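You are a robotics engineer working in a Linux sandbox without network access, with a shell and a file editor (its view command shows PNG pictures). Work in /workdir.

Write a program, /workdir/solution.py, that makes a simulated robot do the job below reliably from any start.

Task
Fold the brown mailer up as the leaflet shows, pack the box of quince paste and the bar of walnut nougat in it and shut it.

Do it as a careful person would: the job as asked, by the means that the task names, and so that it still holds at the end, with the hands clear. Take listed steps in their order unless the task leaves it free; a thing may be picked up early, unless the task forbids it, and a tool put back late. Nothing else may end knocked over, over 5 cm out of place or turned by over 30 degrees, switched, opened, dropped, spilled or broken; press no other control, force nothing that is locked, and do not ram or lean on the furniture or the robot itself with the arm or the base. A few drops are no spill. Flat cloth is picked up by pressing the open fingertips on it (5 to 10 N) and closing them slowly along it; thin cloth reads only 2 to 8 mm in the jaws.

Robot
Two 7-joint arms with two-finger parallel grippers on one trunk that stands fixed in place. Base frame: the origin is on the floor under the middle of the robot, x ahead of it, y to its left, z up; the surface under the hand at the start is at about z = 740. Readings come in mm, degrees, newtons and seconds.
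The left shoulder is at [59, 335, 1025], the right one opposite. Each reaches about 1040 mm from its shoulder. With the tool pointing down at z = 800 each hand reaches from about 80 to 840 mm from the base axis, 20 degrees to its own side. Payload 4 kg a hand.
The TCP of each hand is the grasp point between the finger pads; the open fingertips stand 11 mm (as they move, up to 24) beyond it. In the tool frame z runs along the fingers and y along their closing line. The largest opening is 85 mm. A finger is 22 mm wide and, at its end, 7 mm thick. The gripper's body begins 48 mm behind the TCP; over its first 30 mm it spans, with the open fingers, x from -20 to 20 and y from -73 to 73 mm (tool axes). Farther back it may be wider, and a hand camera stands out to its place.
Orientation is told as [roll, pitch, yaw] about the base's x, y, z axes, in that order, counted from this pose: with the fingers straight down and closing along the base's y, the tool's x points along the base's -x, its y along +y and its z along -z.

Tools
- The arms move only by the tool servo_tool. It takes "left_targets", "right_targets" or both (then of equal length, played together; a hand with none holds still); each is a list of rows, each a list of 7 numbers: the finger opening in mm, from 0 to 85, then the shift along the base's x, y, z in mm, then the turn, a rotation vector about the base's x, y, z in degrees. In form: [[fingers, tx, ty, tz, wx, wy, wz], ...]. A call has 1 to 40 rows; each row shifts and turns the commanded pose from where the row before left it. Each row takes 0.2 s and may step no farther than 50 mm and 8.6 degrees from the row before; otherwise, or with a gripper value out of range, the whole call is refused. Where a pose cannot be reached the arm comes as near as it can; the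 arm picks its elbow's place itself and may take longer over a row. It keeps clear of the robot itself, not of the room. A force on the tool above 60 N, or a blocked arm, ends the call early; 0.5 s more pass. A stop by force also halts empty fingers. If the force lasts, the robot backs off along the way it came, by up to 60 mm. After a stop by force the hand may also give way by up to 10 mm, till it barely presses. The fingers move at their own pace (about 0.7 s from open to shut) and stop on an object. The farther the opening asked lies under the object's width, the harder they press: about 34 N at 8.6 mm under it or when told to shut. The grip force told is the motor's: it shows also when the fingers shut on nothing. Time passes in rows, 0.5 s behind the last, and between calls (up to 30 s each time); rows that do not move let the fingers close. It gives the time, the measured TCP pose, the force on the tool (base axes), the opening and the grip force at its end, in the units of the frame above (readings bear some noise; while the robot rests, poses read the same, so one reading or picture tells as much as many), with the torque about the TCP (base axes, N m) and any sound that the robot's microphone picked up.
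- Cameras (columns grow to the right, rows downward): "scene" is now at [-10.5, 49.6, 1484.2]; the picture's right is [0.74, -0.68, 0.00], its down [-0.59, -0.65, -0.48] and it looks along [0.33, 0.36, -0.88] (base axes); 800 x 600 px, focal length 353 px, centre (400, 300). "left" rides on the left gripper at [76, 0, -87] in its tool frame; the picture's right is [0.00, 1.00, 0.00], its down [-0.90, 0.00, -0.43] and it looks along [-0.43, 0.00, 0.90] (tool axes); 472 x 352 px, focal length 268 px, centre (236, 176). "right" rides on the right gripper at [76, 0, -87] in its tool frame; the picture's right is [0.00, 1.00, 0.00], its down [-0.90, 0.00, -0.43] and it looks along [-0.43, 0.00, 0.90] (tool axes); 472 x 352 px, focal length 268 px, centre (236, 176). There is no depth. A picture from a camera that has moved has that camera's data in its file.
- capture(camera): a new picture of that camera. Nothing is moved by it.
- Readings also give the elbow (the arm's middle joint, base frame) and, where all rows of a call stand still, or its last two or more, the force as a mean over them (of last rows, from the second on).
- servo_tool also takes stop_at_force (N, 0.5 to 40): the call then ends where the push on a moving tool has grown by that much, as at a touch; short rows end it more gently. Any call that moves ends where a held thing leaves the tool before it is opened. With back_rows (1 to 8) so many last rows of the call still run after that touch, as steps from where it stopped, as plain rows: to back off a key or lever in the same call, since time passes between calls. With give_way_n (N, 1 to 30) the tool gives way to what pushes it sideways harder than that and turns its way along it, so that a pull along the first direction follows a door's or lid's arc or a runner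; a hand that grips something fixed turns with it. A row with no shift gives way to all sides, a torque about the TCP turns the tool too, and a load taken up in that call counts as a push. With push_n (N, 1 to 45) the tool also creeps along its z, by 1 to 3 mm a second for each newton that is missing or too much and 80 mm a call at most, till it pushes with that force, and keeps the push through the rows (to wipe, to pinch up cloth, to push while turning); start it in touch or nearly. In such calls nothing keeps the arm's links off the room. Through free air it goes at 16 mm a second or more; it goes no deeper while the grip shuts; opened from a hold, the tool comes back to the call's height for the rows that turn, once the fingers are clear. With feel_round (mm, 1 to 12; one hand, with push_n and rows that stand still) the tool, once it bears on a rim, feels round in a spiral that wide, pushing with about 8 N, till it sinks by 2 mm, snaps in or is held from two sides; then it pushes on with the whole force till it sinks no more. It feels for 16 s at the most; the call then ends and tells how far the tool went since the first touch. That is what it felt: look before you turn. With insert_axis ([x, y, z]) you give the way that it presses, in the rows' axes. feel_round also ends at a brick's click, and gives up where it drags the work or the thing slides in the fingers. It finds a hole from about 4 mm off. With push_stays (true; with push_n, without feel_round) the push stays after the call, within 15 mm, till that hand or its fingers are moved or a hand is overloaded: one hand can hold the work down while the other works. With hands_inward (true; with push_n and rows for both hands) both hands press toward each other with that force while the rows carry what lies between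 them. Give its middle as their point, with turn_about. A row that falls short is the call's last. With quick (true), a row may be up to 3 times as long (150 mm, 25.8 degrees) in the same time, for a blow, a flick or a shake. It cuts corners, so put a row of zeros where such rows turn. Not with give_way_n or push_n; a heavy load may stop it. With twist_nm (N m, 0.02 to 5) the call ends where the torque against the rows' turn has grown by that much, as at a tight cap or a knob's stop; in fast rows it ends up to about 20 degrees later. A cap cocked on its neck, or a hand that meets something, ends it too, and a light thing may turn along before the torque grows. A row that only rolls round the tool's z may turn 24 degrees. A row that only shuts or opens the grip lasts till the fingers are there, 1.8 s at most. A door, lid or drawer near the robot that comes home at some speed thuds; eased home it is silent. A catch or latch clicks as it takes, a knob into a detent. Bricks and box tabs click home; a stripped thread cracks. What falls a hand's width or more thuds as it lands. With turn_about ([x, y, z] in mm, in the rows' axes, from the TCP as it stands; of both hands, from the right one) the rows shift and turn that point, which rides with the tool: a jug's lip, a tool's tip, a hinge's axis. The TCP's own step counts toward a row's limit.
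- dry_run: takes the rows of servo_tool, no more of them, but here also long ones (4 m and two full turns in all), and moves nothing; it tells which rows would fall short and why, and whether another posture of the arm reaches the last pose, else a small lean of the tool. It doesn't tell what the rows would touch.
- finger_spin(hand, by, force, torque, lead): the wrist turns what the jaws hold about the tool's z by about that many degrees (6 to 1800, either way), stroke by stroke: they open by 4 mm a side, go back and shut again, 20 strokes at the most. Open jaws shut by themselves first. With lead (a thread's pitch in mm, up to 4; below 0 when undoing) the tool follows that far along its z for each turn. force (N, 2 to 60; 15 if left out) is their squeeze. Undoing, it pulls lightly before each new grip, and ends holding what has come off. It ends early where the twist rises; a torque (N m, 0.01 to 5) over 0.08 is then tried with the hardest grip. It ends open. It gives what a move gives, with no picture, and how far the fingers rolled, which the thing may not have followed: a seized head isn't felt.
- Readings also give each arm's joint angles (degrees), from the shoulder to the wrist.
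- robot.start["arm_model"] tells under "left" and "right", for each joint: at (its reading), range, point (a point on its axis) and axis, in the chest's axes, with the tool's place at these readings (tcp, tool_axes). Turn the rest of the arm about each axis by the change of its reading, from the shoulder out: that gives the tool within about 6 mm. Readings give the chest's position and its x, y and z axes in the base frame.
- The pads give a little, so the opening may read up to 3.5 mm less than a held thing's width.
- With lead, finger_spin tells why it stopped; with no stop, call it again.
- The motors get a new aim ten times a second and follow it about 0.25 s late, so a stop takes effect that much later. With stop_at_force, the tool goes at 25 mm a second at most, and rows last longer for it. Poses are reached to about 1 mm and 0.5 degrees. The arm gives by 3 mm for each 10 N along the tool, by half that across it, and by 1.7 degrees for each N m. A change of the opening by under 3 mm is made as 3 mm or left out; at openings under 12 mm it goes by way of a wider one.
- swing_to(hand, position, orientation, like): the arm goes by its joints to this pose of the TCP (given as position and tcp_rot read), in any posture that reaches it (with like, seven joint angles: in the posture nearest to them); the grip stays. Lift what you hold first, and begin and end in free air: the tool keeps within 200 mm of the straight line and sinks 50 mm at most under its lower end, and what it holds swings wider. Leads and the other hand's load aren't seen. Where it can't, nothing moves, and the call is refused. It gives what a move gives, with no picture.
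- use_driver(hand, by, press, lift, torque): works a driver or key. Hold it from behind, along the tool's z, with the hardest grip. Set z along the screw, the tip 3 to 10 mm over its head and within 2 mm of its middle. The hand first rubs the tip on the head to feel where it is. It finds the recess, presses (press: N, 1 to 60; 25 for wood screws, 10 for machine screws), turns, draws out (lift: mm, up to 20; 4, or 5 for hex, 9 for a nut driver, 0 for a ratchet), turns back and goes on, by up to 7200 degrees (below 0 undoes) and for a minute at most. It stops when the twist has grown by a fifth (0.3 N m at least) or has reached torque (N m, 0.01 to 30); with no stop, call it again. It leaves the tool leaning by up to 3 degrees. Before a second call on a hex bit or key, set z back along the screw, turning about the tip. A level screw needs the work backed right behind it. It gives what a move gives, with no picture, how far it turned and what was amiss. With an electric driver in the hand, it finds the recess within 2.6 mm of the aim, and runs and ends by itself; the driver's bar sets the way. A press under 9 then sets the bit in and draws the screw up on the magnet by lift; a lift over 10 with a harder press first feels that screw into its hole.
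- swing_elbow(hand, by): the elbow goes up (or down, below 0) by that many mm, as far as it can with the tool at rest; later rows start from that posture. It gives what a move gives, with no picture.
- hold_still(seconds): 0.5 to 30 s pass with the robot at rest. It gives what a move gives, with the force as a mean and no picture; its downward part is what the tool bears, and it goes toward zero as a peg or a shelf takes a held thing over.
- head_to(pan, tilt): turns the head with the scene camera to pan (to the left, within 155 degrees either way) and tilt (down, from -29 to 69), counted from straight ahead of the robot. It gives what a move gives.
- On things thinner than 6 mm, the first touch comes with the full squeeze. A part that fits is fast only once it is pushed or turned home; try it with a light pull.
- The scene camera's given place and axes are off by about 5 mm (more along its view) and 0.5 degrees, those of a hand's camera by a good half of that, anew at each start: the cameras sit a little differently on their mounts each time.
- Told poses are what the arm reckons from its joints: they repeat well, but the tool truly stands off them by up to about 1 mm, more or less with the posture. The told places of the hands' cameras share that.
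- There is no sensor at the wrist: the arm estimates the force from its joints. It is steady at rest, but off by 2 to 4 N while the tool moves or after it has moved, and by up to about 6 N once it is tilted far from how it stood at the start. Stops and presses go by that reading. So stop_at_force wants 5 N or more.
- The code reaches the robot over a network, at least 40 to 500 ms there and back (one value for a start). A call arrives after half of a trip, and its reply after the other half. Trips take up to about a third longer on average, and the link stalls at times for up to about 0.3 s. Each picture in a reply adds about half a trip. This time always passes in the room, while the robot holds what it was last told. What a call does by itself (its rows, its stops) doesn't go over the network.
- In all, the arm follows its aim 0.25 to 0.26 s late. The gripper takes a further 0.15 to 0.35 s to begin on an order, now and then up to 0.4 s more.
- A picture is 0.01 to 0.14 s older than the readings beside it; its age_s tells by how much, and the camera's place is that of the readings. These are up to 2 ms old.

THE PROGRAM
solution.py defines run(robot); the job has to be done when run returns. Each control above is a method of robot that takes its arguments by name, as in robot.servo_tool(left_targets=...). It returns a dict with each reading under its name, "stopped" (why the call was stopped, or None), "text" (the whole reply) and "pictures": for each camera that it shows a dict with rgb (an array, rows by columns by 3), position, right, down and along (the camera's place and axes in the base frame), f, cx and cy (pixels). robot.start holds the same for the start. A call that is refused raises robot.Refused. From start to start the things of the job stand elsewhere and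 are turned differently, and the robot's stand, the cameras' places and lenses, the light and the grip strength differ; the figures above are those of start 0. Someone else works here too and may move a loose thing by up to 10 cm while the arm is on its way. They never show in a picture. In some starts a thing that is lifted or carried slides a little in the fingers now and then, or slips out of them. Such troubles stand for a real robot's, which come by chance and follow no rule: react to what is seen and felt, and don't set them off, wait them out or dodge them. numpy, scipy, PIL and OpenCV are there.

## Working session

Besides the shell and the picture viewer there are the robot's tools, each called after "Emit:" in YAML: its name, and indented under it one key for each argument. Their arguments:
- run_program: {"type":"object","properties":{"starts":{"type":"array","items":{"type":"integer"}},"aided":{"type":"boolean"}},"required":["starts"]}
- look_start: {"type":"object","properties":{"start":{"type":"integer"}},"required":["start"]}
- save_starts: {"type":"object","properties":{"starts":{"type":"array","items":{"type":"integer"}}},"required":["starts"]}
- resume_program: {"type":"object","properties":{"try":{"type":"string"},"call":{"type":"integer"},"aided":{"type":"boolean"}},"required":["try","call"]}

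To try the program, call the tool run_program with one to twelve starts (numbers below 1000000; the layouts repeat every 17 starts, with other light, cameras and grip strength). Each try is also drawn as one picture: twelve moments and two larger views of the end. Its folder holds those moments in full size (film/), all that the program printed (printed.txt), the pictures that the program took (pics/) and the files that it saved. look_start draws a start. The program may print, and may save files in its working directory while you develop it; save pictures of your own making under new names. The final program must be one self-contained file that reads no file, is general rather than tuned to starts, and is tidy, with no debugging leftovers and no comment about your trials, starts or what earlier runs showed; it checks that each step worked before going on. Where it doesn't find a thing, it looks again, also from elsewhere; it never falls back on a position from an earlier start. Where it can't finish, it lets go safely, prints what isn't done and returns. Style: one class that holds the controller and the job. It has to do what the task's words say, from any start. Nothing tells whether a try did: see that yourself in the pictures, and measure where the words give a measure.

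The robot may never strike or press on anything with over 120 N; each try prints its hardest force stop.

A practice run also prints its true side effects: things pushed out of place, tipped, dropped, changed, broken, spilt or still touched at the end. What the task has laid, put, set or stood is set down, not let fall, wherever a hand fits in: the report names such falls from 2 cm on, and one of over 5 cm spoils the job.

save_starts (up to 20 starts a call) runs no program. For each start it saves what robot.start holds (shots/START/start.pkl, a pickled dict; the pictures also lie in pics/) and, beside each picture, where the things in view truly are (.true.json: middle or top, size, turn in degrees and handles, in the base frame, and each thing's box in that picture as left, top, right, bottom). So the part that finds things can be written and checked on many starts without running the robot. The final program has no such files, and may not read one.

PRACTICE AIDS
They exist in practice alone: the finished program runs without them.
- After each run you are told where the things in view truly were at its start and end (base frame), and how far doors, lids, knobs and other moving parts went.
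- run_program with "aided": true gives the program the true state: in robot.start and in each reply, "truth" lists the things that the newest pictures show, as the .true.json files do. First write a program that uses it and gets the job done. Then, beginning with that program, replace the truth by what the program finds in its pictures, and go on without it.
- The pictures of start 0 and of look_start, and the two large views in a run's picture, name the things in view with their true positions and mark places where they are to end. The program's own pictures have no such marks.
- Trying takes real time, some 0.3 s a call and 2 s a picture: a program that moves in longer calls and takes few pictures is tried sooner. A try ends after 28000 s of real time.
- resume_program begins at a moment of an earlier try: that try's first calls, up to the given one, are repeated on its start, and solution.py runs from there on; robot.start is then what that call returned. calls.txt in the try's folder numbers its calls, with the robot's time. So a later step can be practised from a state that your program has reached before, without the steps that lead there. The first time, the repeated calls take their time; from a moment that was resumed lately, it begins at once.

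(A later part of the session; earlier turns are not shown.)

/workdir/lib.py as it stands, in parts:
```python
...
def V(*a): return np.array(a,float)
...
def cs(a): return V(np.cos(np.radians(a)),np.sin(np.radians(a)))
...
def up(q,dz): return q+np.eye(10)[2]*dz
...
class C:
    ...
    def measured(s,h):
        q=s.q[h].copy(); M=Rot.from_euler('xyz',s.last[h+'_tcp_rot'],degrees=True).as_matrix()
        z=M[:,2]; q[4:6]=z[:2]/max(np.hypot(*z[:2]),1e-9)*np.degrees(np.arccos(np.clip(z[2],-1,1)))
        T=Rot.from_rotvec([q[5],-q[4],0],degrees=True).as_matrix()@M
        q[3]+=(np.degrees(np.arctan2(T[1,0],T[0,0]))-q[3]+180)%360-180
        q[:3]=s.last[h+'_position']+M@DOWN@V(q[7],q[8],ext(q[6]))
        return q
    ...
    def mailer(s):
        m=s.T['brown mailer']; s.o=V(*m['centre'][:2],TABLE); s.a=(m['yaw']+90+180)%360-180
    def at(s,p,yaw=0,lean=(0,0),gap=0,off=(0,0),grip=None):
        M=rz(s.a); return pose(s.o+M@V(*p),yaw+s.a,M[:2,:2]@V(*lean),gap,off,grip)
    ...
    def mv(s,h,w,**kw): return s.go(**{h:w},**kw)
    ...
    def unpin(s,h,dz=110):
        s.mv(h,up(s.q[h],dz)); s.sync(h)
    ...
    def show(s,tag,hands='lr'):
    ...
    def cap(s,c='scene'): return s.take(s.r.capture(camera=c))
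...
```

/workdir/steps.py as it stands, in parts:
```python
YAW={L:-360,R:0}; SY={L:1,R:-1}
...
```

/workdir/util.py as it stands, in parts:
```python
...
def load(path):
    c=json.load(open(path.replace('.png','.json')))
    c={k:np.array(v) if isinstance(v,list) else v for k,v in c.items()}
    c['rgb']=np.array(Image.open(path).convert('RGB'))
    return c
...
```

```bash
cd /workdir && python3 - <<'E'
from PIL import Image
fs=['runs/049_start0/pics/216_right.png','runs/049_start0/pics/221_right.png','runs/049_start0/pics/223_left.png','runs/047_start0/pics/206_right.png']
W=Image.new('RGB',(472*4,352*4))
for i,f in enumerate(fs):
    im=Image.open(f).convert('RGB').point(lambda v:int(255*(v/255)**0.6)).resize((944,704),Image.BICUBIC); W.paste(im,((i%2)*944,(i//2)*704))
W.save('pics/a.png')
E
python3 - <<'E'
import json,glob,numpy as np,collections
acc=collections.defaultdict(list)
for s in range(17):
    T={}
    for f in glob.glob(f'/workdir/shots/{s}/pics/*.true.json'):
        d=json.load(open(f)); d=d if isinstance(d,list) else d['things']
        for t in d: T[t['name']]=t
    m=T['brown mailer']; a=np.radians(m['yaw']+90)
    # refine heading from far pivots
    P=np.array([t['pivot'][:2] for n,t in T.items() if 'pivot' in t and 'mailer' in n])
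    Rm=np.array([[np.cos(a),np.sin(a)],[-np.sin(a),np.cos(a)]])
    for n,t in T.items():
        if 'pivot' in t and 'mailer' in n:
            k=n[13:].replace('left ','').replace('right ',''); sg=np.array([1,-1 if 'right' in n else 1])
            acc[k+' centre'].append(sg*(Rm@(np.array(t['centre'][:2])-t['pivot'][:2])))
            acc[k+' pivot'].append(sg*(Rm@(np.array(t['pivot'][:2])-m['centre'][:2])))
            for h in t.get('handles',[]): acc[k+' handle'].append(sg*(Rm@(np.array(h[:2])-t['pivot'][:2])))
for k in sorted(acc): print(k,np.round(np.mean(acc[k],0),2),np.round(np.std(acc[k],0),2),len(acc[k]))
E
```

```text
back ear centre [-2.18 25.16] [0.42 0.31] 31
back ear handle [-6.03 44.51] [0.43 0.37] 31
back ear pivot [89.88 89.94] [0.6  0.45] 31
back wall centre [ 3.26e+01 -3.00e-02] [0.35 0.45] 17
back wall pivot [56.68 -0.16] [0.31 0.3 ] 17
front ear centre [ 2.16 25.05] [0.23 0.46] 24
front ear handle [ 6.02 44.54] [0.57 0.42] 24
front ear pivot [-89.69  89.99] [0.58 0.64] 24
front wall centre [-32.05  -0.14] [0.4 0.4] 16
front wall pivot [-56.32   0.15] [0.38 0.46] 16
inner wall centre [-0.1 32. ] [0.45 0.34] 18
inner wall handle [-0.11 56.24] [0.55 0.3 ] 18
inner wall pivot [6.0000e-02 1.6515e+02] [0.86 0.27] 18
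lid centre [55.07  0.08] [0.41 0.45] 14
lid pivot [121.6   -0.27] [0.42 0.52] 14
lid wing centre [ 1.79 24.34] [0.4  0.39] 14
lid wing handle [12.92 48.29] [0.61 0.17] 14
lid wing pivot [174.99  81.99] [0.6  1.01] 14
outer wall centre [2.000e-02 3.272e+01] [0.41 0.45] 33
outer wall pivot [ 0.11 93.28] [0.62 0.41] 33
tuck flap centre [29.36 -0.16] [0.3  0.45] 4
tuck flap handle [50.34 -0.31] [0.19 0.54] 4
tuck flap pivot [231.29  -0.72] [0.26 1.11] 4
wall top centre [0.18 3.61] [0.4  0.37] 24
wall top pivot [-4.0000e-02  1.5834e+02] [0.88 0.4 ] 24
```

View /workdir/pics/a.png

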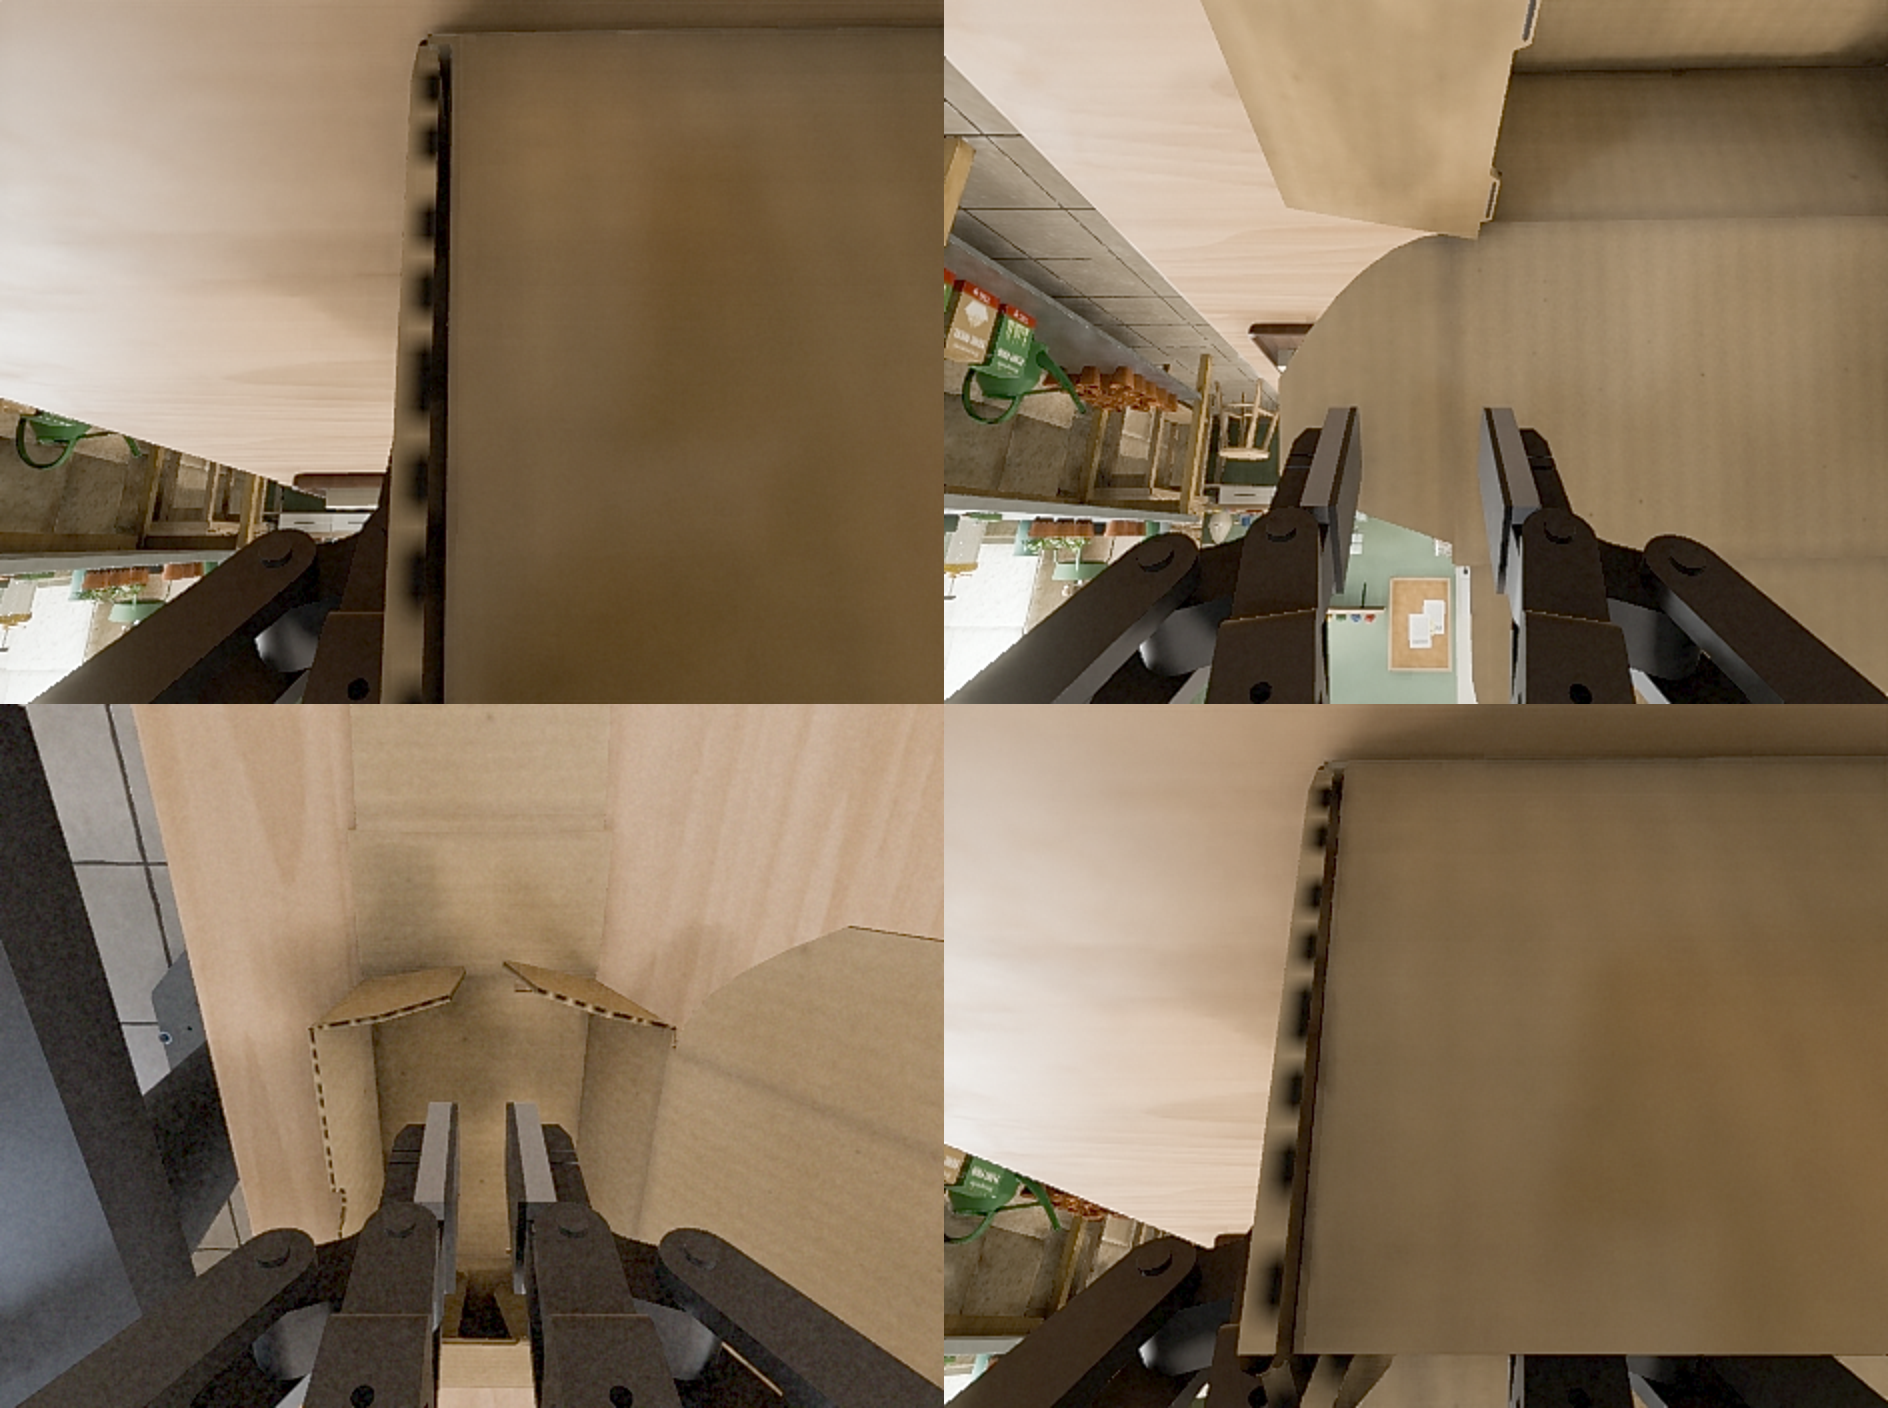

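```bash
cd /workdir && cat > ex/i1.py <<'E'
def job(robot):
    c=C(robot); c.mailer(); c.a=0; h=R; sy=-1
    c.o=V(395,250,TABLE)
    def N(g,z,t=46,y=1.5,grip=None,X=36): return c.at((X,sy*(93.2+y),z+11*cs(t)[1]),YAW[h],(-t,0),g,(0,sy*g/2),grip)
    c.q[R]=N(30,27,38,X=28)
    c.mv(h,N(30,30,25,X=-12),mm=4,deg=3); c.show('moved','r')
    c.mv(h,N(10,30,25,X=-12),mm=2,jaw=3); c.mv(h,[c.q[h]]*2); c.show('g10','r')
    c.unpin(L); c.cap(); c.show('unpinned','r')
    def A(z): return c.at((42,-87,z),-90,(12,15))
    c.mv(L,[up(A(80),80),A(80)]); c.cap(L); c.show('above')
    for z in (72,68,64,60,56,53):
        c.mv(L,A(z),mm=2); c.show(f'z{z}')
        if c.last['left_force'][2]>42: break
    for g in (13,16,13,9,4):
        c.mv(h,N(max(g,9),30,25,X=-12,grip=g),mm=2); c.show(f'g{g}')
    c.cap(L)
    q=N(30,30,25,12,X=-12); c.mv(R,q); c.show('open'); c.unpin(L); c.mv(R,up(q,110)); c.cap(R); c.cap(L); c.cap(); c.show('end','rj')
E
./mk i1
```

```text
(no output)
```

Emit:
resume_program:
  try: "047_start0"
  call: 158
  aided: true

```text
start 0: the program ran to its end; ended at 388 s after 25 calls; force stops 0; side effects: gift tray was pushed out of place; gift right side is still touched; gift right inner is still touched; gift front is still touched; picture: runs/051_start0/film.png
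truly, at the start (base frame, mm): brown mailer middle [446.0, 617.0, 741.0], turned -103.0 degrees; box of quince paste middle [530.0, 228.0, 753.0], turned 169.0 degrees; brown mailer inside top [450.0, 616.0, 743.0], turned -103.0 degrees; bar of walnut nougat middle [407.0, 239.0, 753.0], turned 180.0 degrees; brown mailer back wall middle [533.0, 596.0, 741.0], turned to -0.0 degrees (shut 90.0, open 0.0); brown mailer right back ear middle [505.0, 485.0, 741.0], turned to 0.0 degrees (shut 90.0, open 0.0); brown mailer right outer wall middle [417.0, 494.0, 741.0], turned to -0.0 degrees (shut 90.0, open 0.0); brown mailer lid middle [618.0, 577.0, 741.0], turned to -0.0 degrees (shut 90.0, open 0.0); brown mailer right wall top middle [409.0, 459.0, 741.0], turned to 0.0 degrees (shut 90.0, open 0.0); brown mailer right lid wing middle [594.0, 473.0, 741.0], turned to 0.0 degrees (shut 90.0, open 0.0); brown mailer front wall middle [360.0, 637.0, 741.0], turned to 0.0 degrees (shut 90.0, open 0.0); brown mailer left back ear middle [558.0, 709.0, 741.0], turned to 0.0 degrees (shut 90.0, open 0.0); brown mailer right front ear middle [335.0, 525.0, 741.0], turned to -0.0 degrees (shut 90.0, open 0.0); brown mailer right inner wall middle [401.0, 425.0, 741.0], turned to 0.0 degrees (shut 90.0, open 0.0); brown mailer left outer wall middle [475.0, 739.0, 741.0], turned to -0.0 degrees (shut 90.0, open 0.0); brown mailer left lid wing middle [642.0, 680.0, 741.0], turned to 0.0 degrees (shut 90.0, open 0.0)
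truly, at the end (base frame, mm): brown mailer middle [336.0, 226.0, 826.0], turned -81.0 degrees; brown mailer inside top [340.0, 226.0, 824.0], turned -81.0 degrees; brown mailer right wall top middle [397.0, 153.0, 895.0], turned to 35.7 degrees (shut 90.0, open 0.0); brown mailer right front ear middle [347.0, 151.0, 895.0], turned to 88.8 degrees (shut 90.0, open 0.0); brown mailer right inner wall middle [380.0, 172.0, 876.0], turned to 100.6 degrees (shut 90.0, open 0.0); brown mailer right outer wall middle [372.0, 143.0, 871.0], turned to 86.1 degrees (shut 90.0, open 0.0); brown mailer right back ear middle [398.0, 146.0, 846.0], turned to 88.8 degrees (shut 90.0, open 0.0); brown mailer front wall middle [315.0, 239.0, 890.0], turned to 83.0 degrees (shut 90.0, open 0.0); brown mailer right lid wing middle [494.0, 141.0, 832.0], turned to -0.8 degrees (shut 90.0, open 0.0); brown mailer back wall middle [401.0, 231.0, 806.0], turned to 83.0 degrees (shut 90.0, open 0.0); brown mailer lid middle [478.0, 243.0, 807.0], turned to -56.7 degrees (shut 90.0, open 0.0); brown mailer left back ear middle [371.0, 327.0, 800.0], turned to 71.1 degrees (shut 90.0, open 0.0); brown mailer tuck flap middle [557.0, 248.0, 779.0], turned to -1.2 degrees (shut 90.0, open 0.0); brown mailer left outer wall middle [318.0, 347.0, 797.0], turned to 2.5 degrees (shut 90.0, open 0.0); brown mailer left lid wing middle [463.0, 345.0, 781.0], turned to 1.2 degrees (shut 90.0, open 0.0); brown mailer left inner wall middle [311.0, 417.0, 782.0], turned to 0.7 degrees (shut 90.0, open 0.0)
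truly, parts that move: brown mailer back wall turns from 90 (shut) to 0 (open) degrees: -0 at the start, -0 to 91.5 on the way, 83 at the end; brown mailer right back ear turns from 90 (shut) to 0 (open) degrees: 0 at the start, 0 to 90 on the way, 88.8 at the end; brown mailer right outer wall turns from 90 (shut) to 0 (open) degrees: -0 at the start, -0 to 90.5 on the way, 86.1 at the end; brown mailer lid turns from 90 (shut) to 0 (open) degrees: -0 at the start, -93.8 to -0 on the way, -56.7 at the end; brown mailer right wall top turns from 90 (shut) to 0 (open) degrees: 0 at the start, 0 to 57.5 on the way, 35.7 at the end; brown mailer right lid wing turns from 90 (shut) to 0 (open) degrees: 0 at the start, -0.8 to 0 on the way, -0.8 at the end; brown mailer front wall turns from 90 (shut) to 0 (open) degrees: 0 at the start, 0 to 91.5 on the way, 83 at the end; brown mailer left back ear turns from 90 (shut) to 0 (open) degrees: 0 at the start, 0 to 75.8 on the way, 71.1 at the end
 g11.6/5.3 | m[-15, -1, 3] y1 t2 B=91 F=91 lbe=71 lfe=80 lW=1 L=-48 rfe=90 rI=124 rW=-1 rO=90 rT=51 T=-1
[9] z68 | l(44.4,-87.6,74.3) F(-2.1,2.4,17.3) g0.0/26.4 | r(-10.3,-94.7,36.6) F(0.8,-0.2,3.7) g11.6/4.2 | m[-15, -1, 4] y1 t2 B=91 F=91 lbe=71 lfe=80 lW=1 L=-53 rfe=90 rI=123 rW=-1 rO=90 rT=52 T=-1
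[10] z64 | l(45.2,-87.4,72.5) F(-0.9,2.8,21.0) g0.0/26.7 | r(-10.5,-94.7,36.2) F(0.7,-0.1,2.7) g11.6/4.1 | m[-15, -1, 3] y1 t2 B=91 F=91 lbe=71 lfe=80 lW=1 L=-62 rfe=90 rI=123 rW=-1 rO=90 rT=52 T=-1
[11] z60 | l(45.8,-87.6,71.8) F(-1.4,3.4,27.4) g0.0/26.3 | r(-10.4,-94.8,36.3) F(0.9,-0.1,2.8) g11.6/3.8 | m[-15, -1, 3] y1 t2 B=91 F=91 lbe=71 lfe=80 lW=1 L=-64 rfe=90 rI=123 rW=-1 rO=90 rT=53 T=-1
[12] z56 | l(46.4,-87.6,71.2) F(-0.8,4.3,35.7) g0.0/26.1 | r(-10.4,-94.8,36.2) F(0.9,-0.2,2.7) g11.6/3.5 | m[-15, -1, 3] y1 t2 B=90 F=91 lbe=71 lfe=80 lW=1 L=-70 rfe=90 rI=123 rW=-1 rO=90 rT=53 T=-1
[13] z53 | l(47.4,-87.7,69.5) F(-0.8,4.4,38.8) g0.0/23.6 | r(-10.4,-94.8,36.3) F(1.0,-0.1,2.7) g11.2/3.3 | m[-15, -1, 4] y1 t2 B=90 F=91 lbe=71 lfe=80 lW=1 L=-87 rfe=90 rI=122 rW=-1 rO=90 rT=53 T=-1
[14] g13 | l(50.7,-87.6,68.9) F(4.8,3.2,36.2) g0.0/23.6 | r(-12.1,-95.1,34.4) F(-1.3,-2.7,-0.8) g13.3/7.5 | m[-15, -1, 2] y1 t0 B=86 F=88 lbe=71 lfe=80 lW=1 L=-94 rfe=90 rI=125 rW=-1 rO=90 rT=47 T=-1
[15] g16 | l(50.7,-87.7,68.9) F(5.5,2.8,36.3) g0.0/24.3 | r(-12.0,-95.0,35.4) F(0.5,-0.6,0.8) g16.7/1.5 | m[-15, -1, 2] y1 t0 B=85 F=86 lbe=71 lfe=80 lW=1 L=-94 rfe=90 rI=126 rW=-1 rO=90 rT=41 T=-1
[16] g13 | l(50.7,-87.7,68.9) F(5.5,2.8,36.2) g0.0/23.7 | r(-12.0,-94.6,35.4) F(-0.8,-0.1,2.2) g15.0/5.6 | m[-15, -1, 2] y1 t0 B=85 F=86 lbe=71 lfe=80 lW=1 L=-94 rfe=90 rI=126 rW=-1 rO=90 rT=43 T=-1
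[17] g9 | l(50.6,-87.7,68.9) F(5.4,2.7,36.4) g0.0/24.3 | r(-11.9,-94.1,35.1) F(-0.1,3.4,-0.1) g12.2/10.5 | m[-15, -1, 2] y1 t0 B=85 F=86 lbe=71 lfe=80 lW=1 L=-94 rfe=90 rI=126 rW=-1 rO=90 rT=48 T=-1
[18] g4 | l(50.4,-87.7,68.9) F(5.1,2.8,36.1) g0.0/23.9 | r(-12.2,-95.4,35.0) F(-1.8,-0.3,0.3) g9.2/16.5 | m[-15, -1, 2] y1 t0 B=85 F=86 lbe=71 lfe=80 lW=1 L=-94 rfe=90 rI=122 rW=-1 rO=90 rT=57 T=-1
[20] open | l(50.6,-87.7,68.9) F(5.4,2.7,36.3) g0.0/23.4 | r(-11.8,-104.9,35.3) F(0.9,2.3,0.4) g30.3/0.9 | m[-15, -1, 2] y1 t0 B=85 F=85 lbe=71 lfe=80 lW=1 L=-94 rbe=89 rfe=89 rI=116 rW=-1 rO=89 rT=44 T=-1
[25] end | r(-11.7,-105.8,144.9) F(-0.3,-1.2,-0.7) g30.3/1.5 | m[-59, -24, 86] y9 t48 B=83 F=83 lbe=71 lI=1 lW=1 lO=2 L=-57 rbe=89 rfe=89 rI=101 rW=-1 rO=86 rT=36 T=-1 J[67, 38, -4, 84, 33, 54, 91]sw4
```

```bash
cd /workdir && ./last | head -8
```

```text
[1] moved | r(-12.4,-94.4,35.6) F(1.8,0.7,1.3) g28.9/0.8 | m[-8, 2, 1] y-4 t0 B=92 F=92 lbe=76 lfe=82 lW=1 rfe=90 rI=135 rW=-1 rO=90 rT=16
[3] g10 | r(-9.8,-91.7,36.0) F(0.4,6.5,-0.3) g16.0/16.0 | m[-7, 0, 2] y-4 t0 B=91 F=91 lbe=75 lfe=81 lW=1 lO=0 rfe=90 rI=130 rW=-1 rO=90 rT=39
[5] unpinned | r(-11.3,-94.3,34.5) F(-0.9,0.4,-0.6) g13.6/9.1 | m[-15, -1, 1] y1 t0 B=91 F=91 lbe=71 lfe=80 lW=1 L=-19 rfe=90 rI=126 rW=-1 rO=90 rT=46 T=1
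[7] above | l(43.3,-87.3,79.8) F(-1.4,-0.1,2.4) g0.0/26.5 | r(-11.0,-94.6,36.0) F(0.2,0.1,2.6) g12.2/6.2 | m[-15, -1, 3] y1 t1 B=91 F=91 lbe=71 lfe=80 lW=1 L=-46 rfe=90 rI=124 rW=-1 rO=90 rT=50 T=-1
[8] z72 | l(43.6,-87.3,76.4) F(-1.8,2.2,10.4) g0.0/26.2 | r(-10.6,-94.7,36.5) F(0.7,-0.1,3.3) g11.6/5.3 | m[-15, -1, 3] y1 t2 B=91 F=91 lbe=71 lfe=80 lW=1 L=-48 rfe=90 rI=124 rW=-1 rO=90 rT=51 T=-1
[9] z68 | l(44.4,-87.6,74.3) F(-2.1,2.4,17.3) g0.0/26.4 | r(-10.3,-94.7,36.6) F(0.8,-0.2,3.7) g11.6/4.2 | m[-15, -1, 4] y1 t2 B=91 F=91 lbe=71 lfe=80 lW=1 L=-53 rfe=90 rI=123 rW=-1 rO=90 rT=52 T=-1
[10] z64 | l(45.2,-87.4,72.5) F(-0.9,2.8,21.0) g0.0/26.7 | r(-10.5,-94.7,36.2) F(0.7,-0.1,2.7) g11.6/4.1 | m[-15, -1, 3] y1 t2 B=91 F=91 lbe=71 lfe=80 lW=1 L=-62 rfe=90 rI=123 rW=-1 rO=90 rT=52 T=-1
[11] z60 | l(45.8,-87.6,71.8) F(-1.4,3.4,27.4) g0.0/26.3 | r(-10.4,-94.8,36.3) F(0.9,-0.1,2.8) g11.6/3.8 | m[-15, -1, 3] y1 t2 B=91 F=91 lbe=71 lfe=80 lW=1 L=-64 rfe=90 rI=123 rW=-1 rO=90 rT=53 T=-1
```

```bash
cd /workdir && cat > ex/i1.py <<'E'
def job(robot):
    c=C(robot); c.mailer(); c.a=0; h=R; sy=-1
    c.o=V(395,250,TABLE)
    def N(g,z,t=46,y=1.5,grip=None,X=36): return c.at((X,sy*(93.2+y),z+11*cs(t)[1]),YAW[h],(-t,0),g,(0,sy*g/2),grip)
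    c.q[R]=N(30,27,38,X=28)
    c.mv(h,[N(30,32,25,X=28),N(30,32,25,X=-5)],mm=4,deg=3); c.show('moved','r')
    c.mv(h,N(10,32,25,X=-5),mm=2,jaw=3); c.mv(h,[c.q[h]]*2); c.show('g10','r')
    c.unpin(L); c.cap(); c.show('unpinned','r')
    m=c.T['brown mailer']['centre']; dx=m[0]-395
    def A(z): return c.at((36+dx,-88,z),-90,(8,15))
    c.mv(L,[up(A(80),80),A(80)]); c.cap(L); c.show('above')
    for z in (72,68,64,60,56,53):
        c.mv(L,A(z),mm=2); c.show(f'z{z}')
        if c.last['left_force'][2]>42: break
    for g in (13,16,13,9,4):
        c.mv(h,N(max(g,9),32,25,X=-5,grip=g),mm=2); c.show(f'g{g}')
    c.cap(L)
    q=N(30,32,25,12,X=-5); c.mv(R,q); c.show('open'); c.unpin(L); c.cap(R); c.cap(L); c.cap(); c.show('end','rj')
E
./mk i1
```

```text
(no output)
```

Emit:
resume_program:
  try: "047_start0"
  call: 158
  aided: true

```text
start 0: the program ran to its end; ended at 390 s after 25 calls; force stops 0; side effects: gift tray was pushed out of place; picture: runs/052_start0/film.png
truly, at the start (base frame, mm): brown mailer middle [446.0, 617.0, 741.0], turned -103.0 degrees; box of quince paste middle [530.0, 228.0, 753.0], turned 169.0 degrees; brown mailer inside top [450.0, 616.0, 743.0], turned -103.0 degrees; bar of walnut nougat middle [407.0, 239.0, 753.0], turned 180.0 degrees; brown mailer back wall middle [533.0, 596.0, 741.0], turned to -0.0 degrees (shut 90.0, open 0.0); brown mailer right back ear middle [505.0, 485.0, 741.0], turned to 0.0 degrees (shut 90.0, open 0.0); brown mailer right outer wall middle [417.0, 494.0, 741.0], turned to -0.0 degrees (shut 90.0, open 0.0); brown mailer lid middle [618.0, 577.0, 741.0], turned to -0.0 degrees (shut 90.0, open 0.0); brown mailer right wall top middle [409.0, 459.0, 741.0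], turned to 0.0 degrees (shut 90.0, open 0.0); brown mailer right lid wing middle [594.0, 473.0, 741.0], turned to 0.0 degrees (shut 90.0, open 0.0); brown mailer front wall middle [360.0, 637.0, 741.0], turned to 0.0 degrees (shut 90.0, open 0.0); brown mailer left back ear middle [558.0, 709.0, 741.0], turned to 0.0 degrees (shut 90.0, open 0.0); brown mailer right front ear middle [335.0, 525.0, 741.0], turned to -0.0 degrees (shut 90.0, open 0.0); brown mailer right inner wall middle [401.0, 425.0, 741.0], turned to 0.0 degrees (shut 90.0, open 0.0); brown mailer left outer wall middle [475.0, 739.0, 741.0], turned to -0.0 degrees (shut 90.0, open 0.0); brown mailer left lid wing middle [642.0, 680.0, 741.0], turned to 0.0 degrees (shut 90.0, open 0.0)
truly, at the end (base frame, mm): brown mailer middle [382.0, 248.0, 741.0], turned -90.0 degrees; box of quince paste middle [780.0, 204.0, 753.0], turned -96.0 degrees; bar of walnut nougat middle [780.0, 80.0, 753.0], turned -85.0 degrees; brown mailer right wall top middle [383.0, 158.0, 807.0], turned to 87.9 degrees (shut 90.0, open 0.0); brown mailer right inner wall middle [383.0, 162.0, 775.0], turned to 91.5 degrees (shut 90.0, open 0.0); brown mailer right outer wall middle [383.0, 155.0, 774.0], turned to 89.6 degrees (shut 90.0, open 0.0); brown mailer right front ear middle [350.0, 158.0, 774.0], turned to 89.5 degrees (shut 90.0, open 0.0); brown mailer right back ear middle [416.0, 159.0, 774.0], turned to 89.5 degrees (shut 90.0, open 0.0); brown mailer right lid wing middle [465.0, 143.0, 857.0], turned to -0.8 degrees (shut 90.0, open 0.0); brown mailer front wall middle [324.0, 248.0, 774.0], turned to 87.9 degrees (shut 90.0, open 0.0); brown mailer back wall middle [440.0, 249.0, 774.0], turned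 to 87.1 degrees (shut 90.0, open 0.0); brown mailer tuck flap middle [498.0, 249.0, 933.0], turned to 0.1 degrees (shut 90.0, open 0.0); brown mailer lid middle [464.0, 249.0, 857.0], turned to -21.1 degrees (shut 90.0, open 0.0); brown mailer left front ear middle [349.0, 342.0, 774.0], turned to 80.5 degrees (shut 90.0, open 0.0); brown mailer left back ear middle [416.0, 346.0, 774.0], turned to 71.9 degrees (shut 90.0, open 0.0); brown mailer left lid wing middle [463.0, 355.0, 857.0], turned to 1.2 degrees (shut 90.0, open 0.0)
truly, parts that move: brown mailer back wall turns from 90 (shut) to 0 (open) degrees: -0 at the start, -0 to 91.5 on the way, 87.1 at the end; brown mailer right back ear turns from 90 (shut) to 0 (open) degrees: 0 at the start, 0 to 90.1 on the way, 89.5 at the end; brown mailer right outer wall turns from 90 (shut) to 0 (open) degrees: -0 at the start, -0 to 90.5 on the way, 89.6 at the end; brown mailer lid turns from 90 (shut) to 0 (open) degrees: -0 at the start, -41.2 to -0 on the way, -21.1 at the end; brown mailer right wall top turns from 90 (shut) to 0 (open) degrees: 0 at the start, 0 to 88.9 on the way, 87.9 at the end; brown mailer right lid wing turns from 90 (shut) to 0 (open) degrees: 0 at the start, -0.8 to 0 on the way, -0.8 at the end; brown mailer front wall turns from 90 (shut) to 0 (open) degrees: 0 at the start, 0 to 91.5 on the way, 87.9 at the end; brown mailer left back ear turns from 90 (shut) to 0 (open) degrees: 0 at the start, 0 to 75.8 on the way, 71.9 at the end
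be=72 lfe=80 lW=1 L=-38 rbe=90 rfe=90 rI=123 rW=-1 rO=90 rT=54
[9] z68 | l(27.4,-89.5,75.1) F(6.6,2.3,14.7) g0.0/25.7 | r(-8.7,-95.9,30.1) F(-5.5,-0.8,-5.4) g10.9/3.1 | m[-15, -2, 1] y1 t0 B=91 F=91 lbe=72 lfe=80 lW=1 L=-40 rbe=90 rfe=90 rI=122 rW=-1 rO=90 rT=55
[10] z64 | l(27.8,-89.6,71.7) F(9.0,2.7,16.0) g0.0/25.7 | r(-9.4,-96.1,29.1) F(-5.8,-0.5,-7.1) g10.9/2.1 | m[-15, -2, 1] y1 t0 B=91 F=91 lbe=72 lfe=80 lW=1 L=-41 rbe=90 rfe=90 rI=122 rW=-1 rO=90 rT=56
(left the tool)
[12] z60 | l(27.9,-90.3,70.1) F(2.8,1.4,24.4) g0.0/24.0 | r(-12.3,-96.4,26.6) F(-2.9,-0.9,-5.4) g9.9/0.1 | m[-14, -2, 2] y1 t0 B=82 F=84 lbe=72 lfe=80 lW=1 L=-25 rbe=90 rfe=90 rI=115 rW=-1 rO=90 rT=64
[13] z56 | l(27.9,-90.3,69.9) F(1.3,2.9,34.2) g0.0/24.0 | r(-12.4,-96.4,26.2) F(-2.7,-0.7,-6.1) g9.9/0.7 | m[-14, -2, 2] y1 t0 B=82 F=84 lbe=72 lfe=80 lW=1 L=-25 rbe=90 rfe=90 rI=112 rW=-1 rO=90 rT=67
[14] z53 | l(27.8,-90.1,69.1) F(0.7,3.8,38.7) g0.0/24.2 | r(-12.5,-96.6,25.8) F(-2.9,-0.5,-6.5) g9.9/0.6 | m[-14, -2, 2] y1 t0 B=82 F=84 lbe=72 lfe=80 lW=1 L=-26 rbe=90 rfe=90 rI=108 rW=-1 rO=90 rT=71
[15] g13 | l(27.8,-90.0,68.8) F(5.4,4.0,38.0) g0.0/23.5 | r(-12.2,-97.0,27.3) F(-8.5,-0.6,-14.4) g12.9/0.1 | m[-14, -2, 2] y1 t0 B=83 F=84 lbe=72 lfe=80 lW=1 L=-29 rbe=90 rfe=90 rI=101 rW=-1 rO=90 rT=78
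[16] g16 | l(27.9,-90.0,68.6) F(6.4,4.5,37.2) g0.0/24.3 | r(-12.2,-97.7,27.0) F(-9.4,-3.0,-14.3) g16.0/0.0 | m[-14, -2, 2] y1 t0 B=83 F=88 lbe=72 lfe=80 lW=1 L=-30 rbe=90 rfe=90 rI=99 rW=-1 rO=90 rT=81 !! heard: click, click
[17] g13 | l(27.9,-90.1,68.4) F(6.5,4.7,36.9) g0.0/23.9 | r(-12.9,-96.8,27.2) F(-9.9,-2.5,-14.5) g12.9/0.4 | m[-14, -2, 2] y1 t0 B=83 F=88 lbe=72 lfe=80 lW=1 L=-30 rbe=90 rfe=90 rI=98 rW=-1 rO=90 rT=83
[18] g9 | l(28.1,-89.9,68.0) F(6.6,4.8,36.4) g0.0/23.9 | r(-12.6,-95.9,27.0) F(-9.5,-0.5,-15.4) g9.9/4.9 | m[-13, -1, 2] y0 t0 B=84 F=88 lbe=72 lfe=80 lW=1 L=-30 rbe=90 rfe=90 rI=96 rW=-1 rO=90 rT=85
[19] g4 | l(28.0,-89.8,68.0) F(6.4,4.9,35.9) g0.0/23.6 | r(-12.6,-96.0,27.0) F(-8.7,0.3,-9.8) g9.5/19.9 | m[-13, -1, 2] y0 t0 B=84 F=88 lbe=72 lfe=80 lW=1 L=-30 rbe=90 rfe=90 rI=96 rW=-1 rO=90 rT=85
[21] open | l(28.1,-90.2,67.6) F(5.8,3.9,34.9) g0.0/24.1 | r(-13.1,-106.5,27.8) F(-9.8,0.0,-15.2) g29.6/0.0 | m[-13, -1, 2] y0 t0 B=84 F=88 lbe=72 lfe=80 lW=1 L=-31 rbe=89 rfe=90 rI=92 rW=-1 rO=90 rT=89
[25] end | r(-5.7,-105.2,36.0) F(-0.2,-0.7,0.0) g29.6/0.1 | m[-13, -2, 1] y0 t0 B=87 F=88 lbe=72 lfe=80 lW=1 L=-21 rbe=90 rfe=90 rI=92 rW=-1 rO=90 rT=88 J[68, 48, 0, 89, 37, 40, 83]sw1
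```

```bash
cd /workdir && ./last | head -7
```

```text
[1] moved | r(-4.4,-95.5,37.1) F(2.4,-1.0,0.3) g28.9/1.3 | m[-7, 0, 2] y-3 t0 B=92 F=92 lbe=75 lfe=82 lW=1 lO=1 rfe=90 rI=134 rW=-1 rO=90 rT=16
[3] g10 | r(-4.8,-91.9,37.6) F(0.5,3.3,-0.3) g15.6/16.0 | m[-7, 0, 2] y-3 t0 B=91 F=91 lbe=75 lfe=81 lW=1 lO=1 rfe=90 rI=130 rW=-1 rO=90 rT=39
[5] unpinned | r(-4.9,-94.4,36.2) F(1.1,0.3,-1.6) g13.6/9.6 | m[-13, -2, 1] y1 t0 B=91 F=91 lbe=72 lfe=80 lW=1 L=-19 rfe=90 rI=127 rW=-1 rO=90 rT=45 T=1
[7] above | l(26.7,-89.7,85.7) F(5.4,2.5,11.4) g0.0/25.8 | r(-7.3,-95.3,34.6) F(-4.2,-1.9,-1.4) g12.2/5.7 | m[-15, -2, 1] y1 t0 B=91 F=91 lbe=72 lfe=80 lW=1 L=-36 rbe=90 rfe=90 rI=124 rW=-1 rO=90 rT=50
[8] z72 | l(27.0,-89.1,78.7) F(8.6,2.6,13.9) g0.0/25.6 | r(-7.8,-95.6,31.7) F(-5.1,-1.2,-2.5) g11.2/3.5 | m[-15, -2, 1] y1 t0 B=91 F=91 lbe=72 lfe=80 lW=1 L=-38 rbe=90 rfe=90 rI=123 rW=-1 rO=90 rT=54
[9] z68 | l(27.4,-89.5,75.1) F(6.6,2.3,14.7) g0.0/25.7 | r(-8.7,-95.9,30.1) F(-5.5,-0.8,-5.4) g10.9/3.1 | m[-15, -2, 1] y1 t0 B=91 F=91 lbe=72 lfe=80 lW=1 L=-40 rbe=90 rfe=90 rI=122 rW=-1 rO=90 rT=55
[10] z64 | l(27.8,-89.6,71.7) F(9.0,2.7,16.0) g0.0/25.7 | r(-9.4,-96.1,29.1) F(-5.8,-0.5,-7.1) g10.9/2.1 | m[-15, -2, 1] y1 t0 B=91 F=91 lbe=72 lfe=80 lW=1 L=-41 rbe=90 rfe=90 rI=122 rW=-1 rO=90 rT=56
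```

```bash
cd /workdir && cat > ex/i2.py <<'E'
def job(robot):
    c=C(robot); c.mailer(); c.a=0; h=R; sy=-1
    c.o=V(395,250,TABLE)
    def N(g,z,t=46,y=1.5,grip=None,X=36): return c.at((X,sy*(93.2+y),z+11*cs(t)[1]),YAW[h],(-t,0),g,(0,sy*g/2),grip)
    c.q[R]=N(30,27,38,X=28); c.cap()
    c.mv(h,N(30,24),mm=3,deg=3); c.show('tilt','r')
    z=21
    c.mv(h,N(10,z),mm=2,jaw=3); c.mv(h,[N(10,z)]*2); c.show('g10','r')
    for k in range(8):
        z-=5; c.mv(h,N(10,z),mm=2); c.show(f'press{z:.0f}',h[0])
        if c.last[h+'_force'][2]>33: break
    for g in (13,16,19):
        z-=1; c.mv(h,N(g,z,y=1.5+(g-10)/2),mm=.4); c.show(f'g{g}','r')
    z=c.measured(h)[2]-TABLE-11*cs(46)[1]
    c.mv(h,N(19,z,y=6),mm=5); c.show('eased','r')
    q=N(30,25,46,12); c.mv(R,q); c.show('open','r'); c.mv(R,up(q,110)); c.unpin(L); c.cap(L); c.cap(); c.show('end','rj')
E
./mk i2
```

```text
(no output)
```

Emit:
resume_program:
  try: "047_start0"
  call: 158
  aided: true

```text
start 0: the program ran to its end; ended at 381 s after 17 calls; force stops 0; side effects: gift tray was pushed out of place; picture: runs/053_start0/film.png
truly, at the start (base frame, mm): brown mailer middle [446.0, 617.0, 741.0], turned -103.0 degrees; box of quince paste middle [530.0, 228.0, 753.0], turned 169.0 degrees; brown mailer inside top [450.0, 616.0, 743.0], turned -103.0 degrees; bar of walnut nougat middle [407.0, 239.0, 753.0], turned 180.0 degrees; brown mailer back wall middle [533.0, 596.0, 741.0], turned to -0.0 degrees (shut 90.0, open 0.0); brown mailer right back ear middle [505.0, 485.0, 741.0], turned to 0.0 degrees (shut 90.0, open 0.0); brown mailer right outer wall middle [417.0, 494.0, 741.0], turned to -0.0 degrees (shut 90.0, open 0.0); brown mailer lid middle [618.0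, 577.0, 741.0], turned to -0.0 degrees (shut 90.0, open 0.0); brown mailer right wall top middle [409.0, 459.0, 741.0], turned to 0.0 degrees (shut 90.0, open 0.0); brown mailer right lid wing middle [594.0, 473.0, 741.0], turned to 0.0 degrees (shut 90.0, open 0.0); brown mailer front wall middle [360.0, 637.0, 741.0], turned to 0.0 degrees (shut 90.0, open 0.0); brown mailer left back ear middle [558.0, 709.0, 741.0], turned to 0.0 degrees (shut 90.0, open 0.0); brown mailer right front ear middle [335.0, 525.0, 741.0], turned to -0.0 degrees (shut 90.0, open 0.0); brown mailer right inner wall middle [401.0, 425.0, 741.0], turned to 0.0 degrees (shut 90.0, open 0.0); brown mailer left outer wall middle [475.0, 739.0, 741.0], turned to -0.0 degrees (shut 90.0, open 0.0); brown mailer left lid wing middle [642.0, 680.0, 741.0], turned to 0.0 degrees (shut 90.0, open 0.0)
truly, at the end (base frame, mm): brown mailer middle [395.0, 249.0, 741.0], turned -90.0 degrees; box of quince paste middle [780.0, 204.0, 753.0], turned -96.0 degrees; brown mailer inside top [399.0, 249.0, 743.0], turned -90.0 degrees; bar of walnut nougat middle [780.0, 80.0, 753.0], turned -85.0 degrees; brown mailer right inner wall middle [396.0, 145.0, 807.0], turned to 77.6 degrees (shut 90.0, open 0.0); brown mailer right lid wing middle [505.0, 144.0, 847.0], turned to -0.8 degrees (shut 90.0, open 0.0); brown mailer right wall top middle [396.0, 115.0, 795.0], turned to 35.7 degrees (shut 90.0, open 0.0); brown mailer right back ear middle [439.0, 154.0, 779.0], turned to 76.1 degrees (shut 90.0, open 0.0); brown mailer left lid wing middle [503.0, 356.0, 848.0], turned to 1.2 degrees (shut 90.0, open 0.0); brown mailer right front ear middle [360.0, 155.0, 776.0], turned to 80.5 degrees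 (shut 90.0, open 0.0); brown mailer right outer wall middle [396.0, 135.0, 767.0], turned to 50.5 degrees (shut 90.0, open 0.0); brown mailer lid middle [504.0, 250.0, 848.0], turned to -18.9 degrees (shut 90.0, open 0.0); brown mailer left back ear middle [437.0, 347.0, 779.0], turned to 73.7 degrees (shut 90.0, open 0.0); brown mailer left front ear middle [358.0, 344.0, 776.0], turned to 79.3 degrees (shut 90.0, open 0.0); brown mailer back wall middle [461.0, 250.0, 773.0], turned to 72.3 degrees (shut 90.0, open 0.0); brown mailer tuck flap middle [553.0, 251.0, 915.0], turned to 1.2 degrees (shut 90.0, open 0.0)
truly, parts that move: brown mailer back wall turns from 90 (shut) to 0 (open) degrees: -0 at the start, -0 to 91.5 on the way, 72.3 at the end; brown mailer right back ear turns from 90 (shut) to 0 (open) degrees: 0 at the start, 0 to 76.1 on the way, 76.1 at the end; brown mailer right outer wall turns from 90 (shut) to 0 (open) degrees: -0 at the start, -0 to 90.5 on the way, 50.5 at the end; brown mailer lid turns from 90 (shut) to 0 (open) degrees: -0 at the start, -18.9 to -0 on the way, -18.9 at the end; brown mailer right wall top turns from 90 (shut) to 0 (open) degrees: 0 at the start, 0 to 67.7 on the way, 35.7 at the end; brown mailer right lid wing turns from 90 (shut) to 0 (open) degrees: 0 at the start, -0.8 to 0 on the way, -0.8 at the end; brown mailer front wall turns from 90 (shut) to 0 (open) degrees: 0 at the start, 0 to 91.5 on the way, 91.3 at the end; brown mailer left back ear turns from 90 (shut) to 0 (open) degrees: 0 at the start, 0 to 75.9 on the way, 73.7 at the end
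[2] tilt | r(35.2,-96.1,33.5) F(-1.8,-4.1,6.0) g28.9/1.8 | m[1, 0, 1] y0 t0 B=92 F=92 lbe=76 lfe=81 lW=1 rfe=90 rI=134 rW=-1 rO=90 rT=20
[4] g10 | r(35.8,-92.4,30.4) F(-0.7,2.0,3.5) g13.9/11.6 | m[1, 0, 1] y0 t0 B=91 F=91 lbe=76 lfe=81 lW=1 rfe=90 rI=127 rW=-1 rO=90 rT=45
[5] press16 | r(35.9,-93.3,29.7) F(-1.2,0.2,10.1) g12.9/6.8 | m[1, 0, 1] y0 t0 B=91 F=91 lbe=76 lfe=81 lW=1 rfe=90 rI=125 rW=-1 rO=90 rT=49
[6] press11 | r(36.0,-93.5,28.6) F(-3.5,-1.9,18.0) g11.9/4.8 | m[1, 0, 1] y0 t0 B=91 F=91 lbe=76 lfe=81 lW=1 rfe=90 rI=123 rW=-1 rO=90 rT=52
[7] press6 | r(35.7,-93.5,28.1) F(-5.1,-3.8,26.0) g11.6/5.0 | m[1, 0, 1] y0 t0 B=91 F=91 lbe=76 lfe=81 lW=1 rfe=90 rI=122 rW=-1 rO=90 rT=54
[8] press1 | r(35.5,-93.5,26.9) F(-6.4,-5.5,33.6) g11.6/5.7 | m[1, 0, 1] y0 t0 B=91 F=91 lbe=76 lfe=81 lW=1 rfe=90 rI=118 rW=-1 rO=90 rT=58
[9] g13 | r(34.7,-95.0,25.2) F(-6.6,-7.7,31.0) g12.9/0.0 | m[1, 0, 1] y0 t0 B=91 F=91 lbe=76 lfe=81 lW=1 rfe=90 rI=110 rW=-1 rO=90 rT=67
[10] g16 | r(35.4,-96.1,25.4) F(-5.6,-6.3,32.8) g16.0/0.0 | m[1, 0, 1] y0 t0 B=91 F=91 lbe=75 lfe=81 lW=1 lO=1 rfe=90 rI=107 rW=-1 rO=90 rT=67
[11] g19 | r(35.8,-97.6,25.2) F(-4.8,-6.8,33.5) g19.0/0.3 | m[1, 0, 1] y0 t0 B=91 F=91 lbe=75 lfe=81 lW=1 lO=1 rfe=90 rI=104 rW=-1 rO=90 rT=68
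[12] eased | r(36.5,-98.6,27.2) F(0.8,-0.2,3.8) g19.0/1.0 | m[1, 0, 1] y0 t0 B=91 F=91 lbe=75 lfe=81 lW=1 lO=1 rfe=90 rI=106 rW=-1 rO=90 rT=68
[13] open | r(36.1,-104.9,33.2) F(0.3,1.3,-0.8) g30.3/0.6 | m[1, 0, 2] y0 t1 B=91 F=91 lbe=75 lfe=81 lW=1 lO=1 rfe=90 rI=107 rW=-1 rO=90 rT=59
[17] end | r(36.2,-105.4,143.0) F(0.5,1.9,-2.4) g30.3/0.1 | m[0, -1, 1] y0 t0 B=72 lbe=74 lfe=79 lW=1 L=-19 rbe=76 rfe=80 rI=78 rW=-1 rO=50 rT=36 T=1 J[86, 43, 18, 93, 50, 43, 70]sw-12
```

```bash
cd /workdir && cat > ex/i2.py <<'E'
def job(robot):
    c=C(robot); c.mailer(); c.a=0; h=R; sy=-1
    c.o=V(395,250,TABLE)
    def N(g,z,t=35,y=1.5,grip=None,X=42): return c.at((X,sy*(93.2+y),z+11*cs(t)[1]),YAW[h],(-t,0),g,(0,sy*g/2),grip)
    c.q[R]=N(30,27,38,X=28); c.cap()
    c.mv(h,[N(30,31,X=30),N(30,31),N(30,27)],mm=3,deg=3); c.show('tilt','r')
    c.mv(h,N(21,20),mm=2,jaw=3); c.show('g21','r')
    z=15
    c.mv(h,N(15,z),mm=2,jaw=3); c.show('g15','r')
    c.mv(h,N(10,z),mm=2,jaw=3); c.mv(h,[N(10,z)]*2); c.show('g10','r')
    for k in range(8):
        z-=5; c.mv(h,N(10,z),mm=2); c.show(f'press{z:.0f}',h[0])
        if c.last[h+'_force'][2]>36: break
    for g in (13,16):
        z-=2; c.mv(h,N(g,z,y=1.5+(g-10)/2),mm=.6); c.show(f'g{g}','r')
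    z=c.measured(h)[2]-TABLE-11*cs(35)[1]
    c.mv(h,N(16,z,y=4.5),mm=5); c.show('eased','r')
    q=N(30,25,35,12); c.mv(R,q); c.show('open','r'); c.mv(R,up(q,110)); c.unpin(L); c.cap(L); c.cap(); c.show('end','rj')
E
./mk i2
```

```text
(no output)
```

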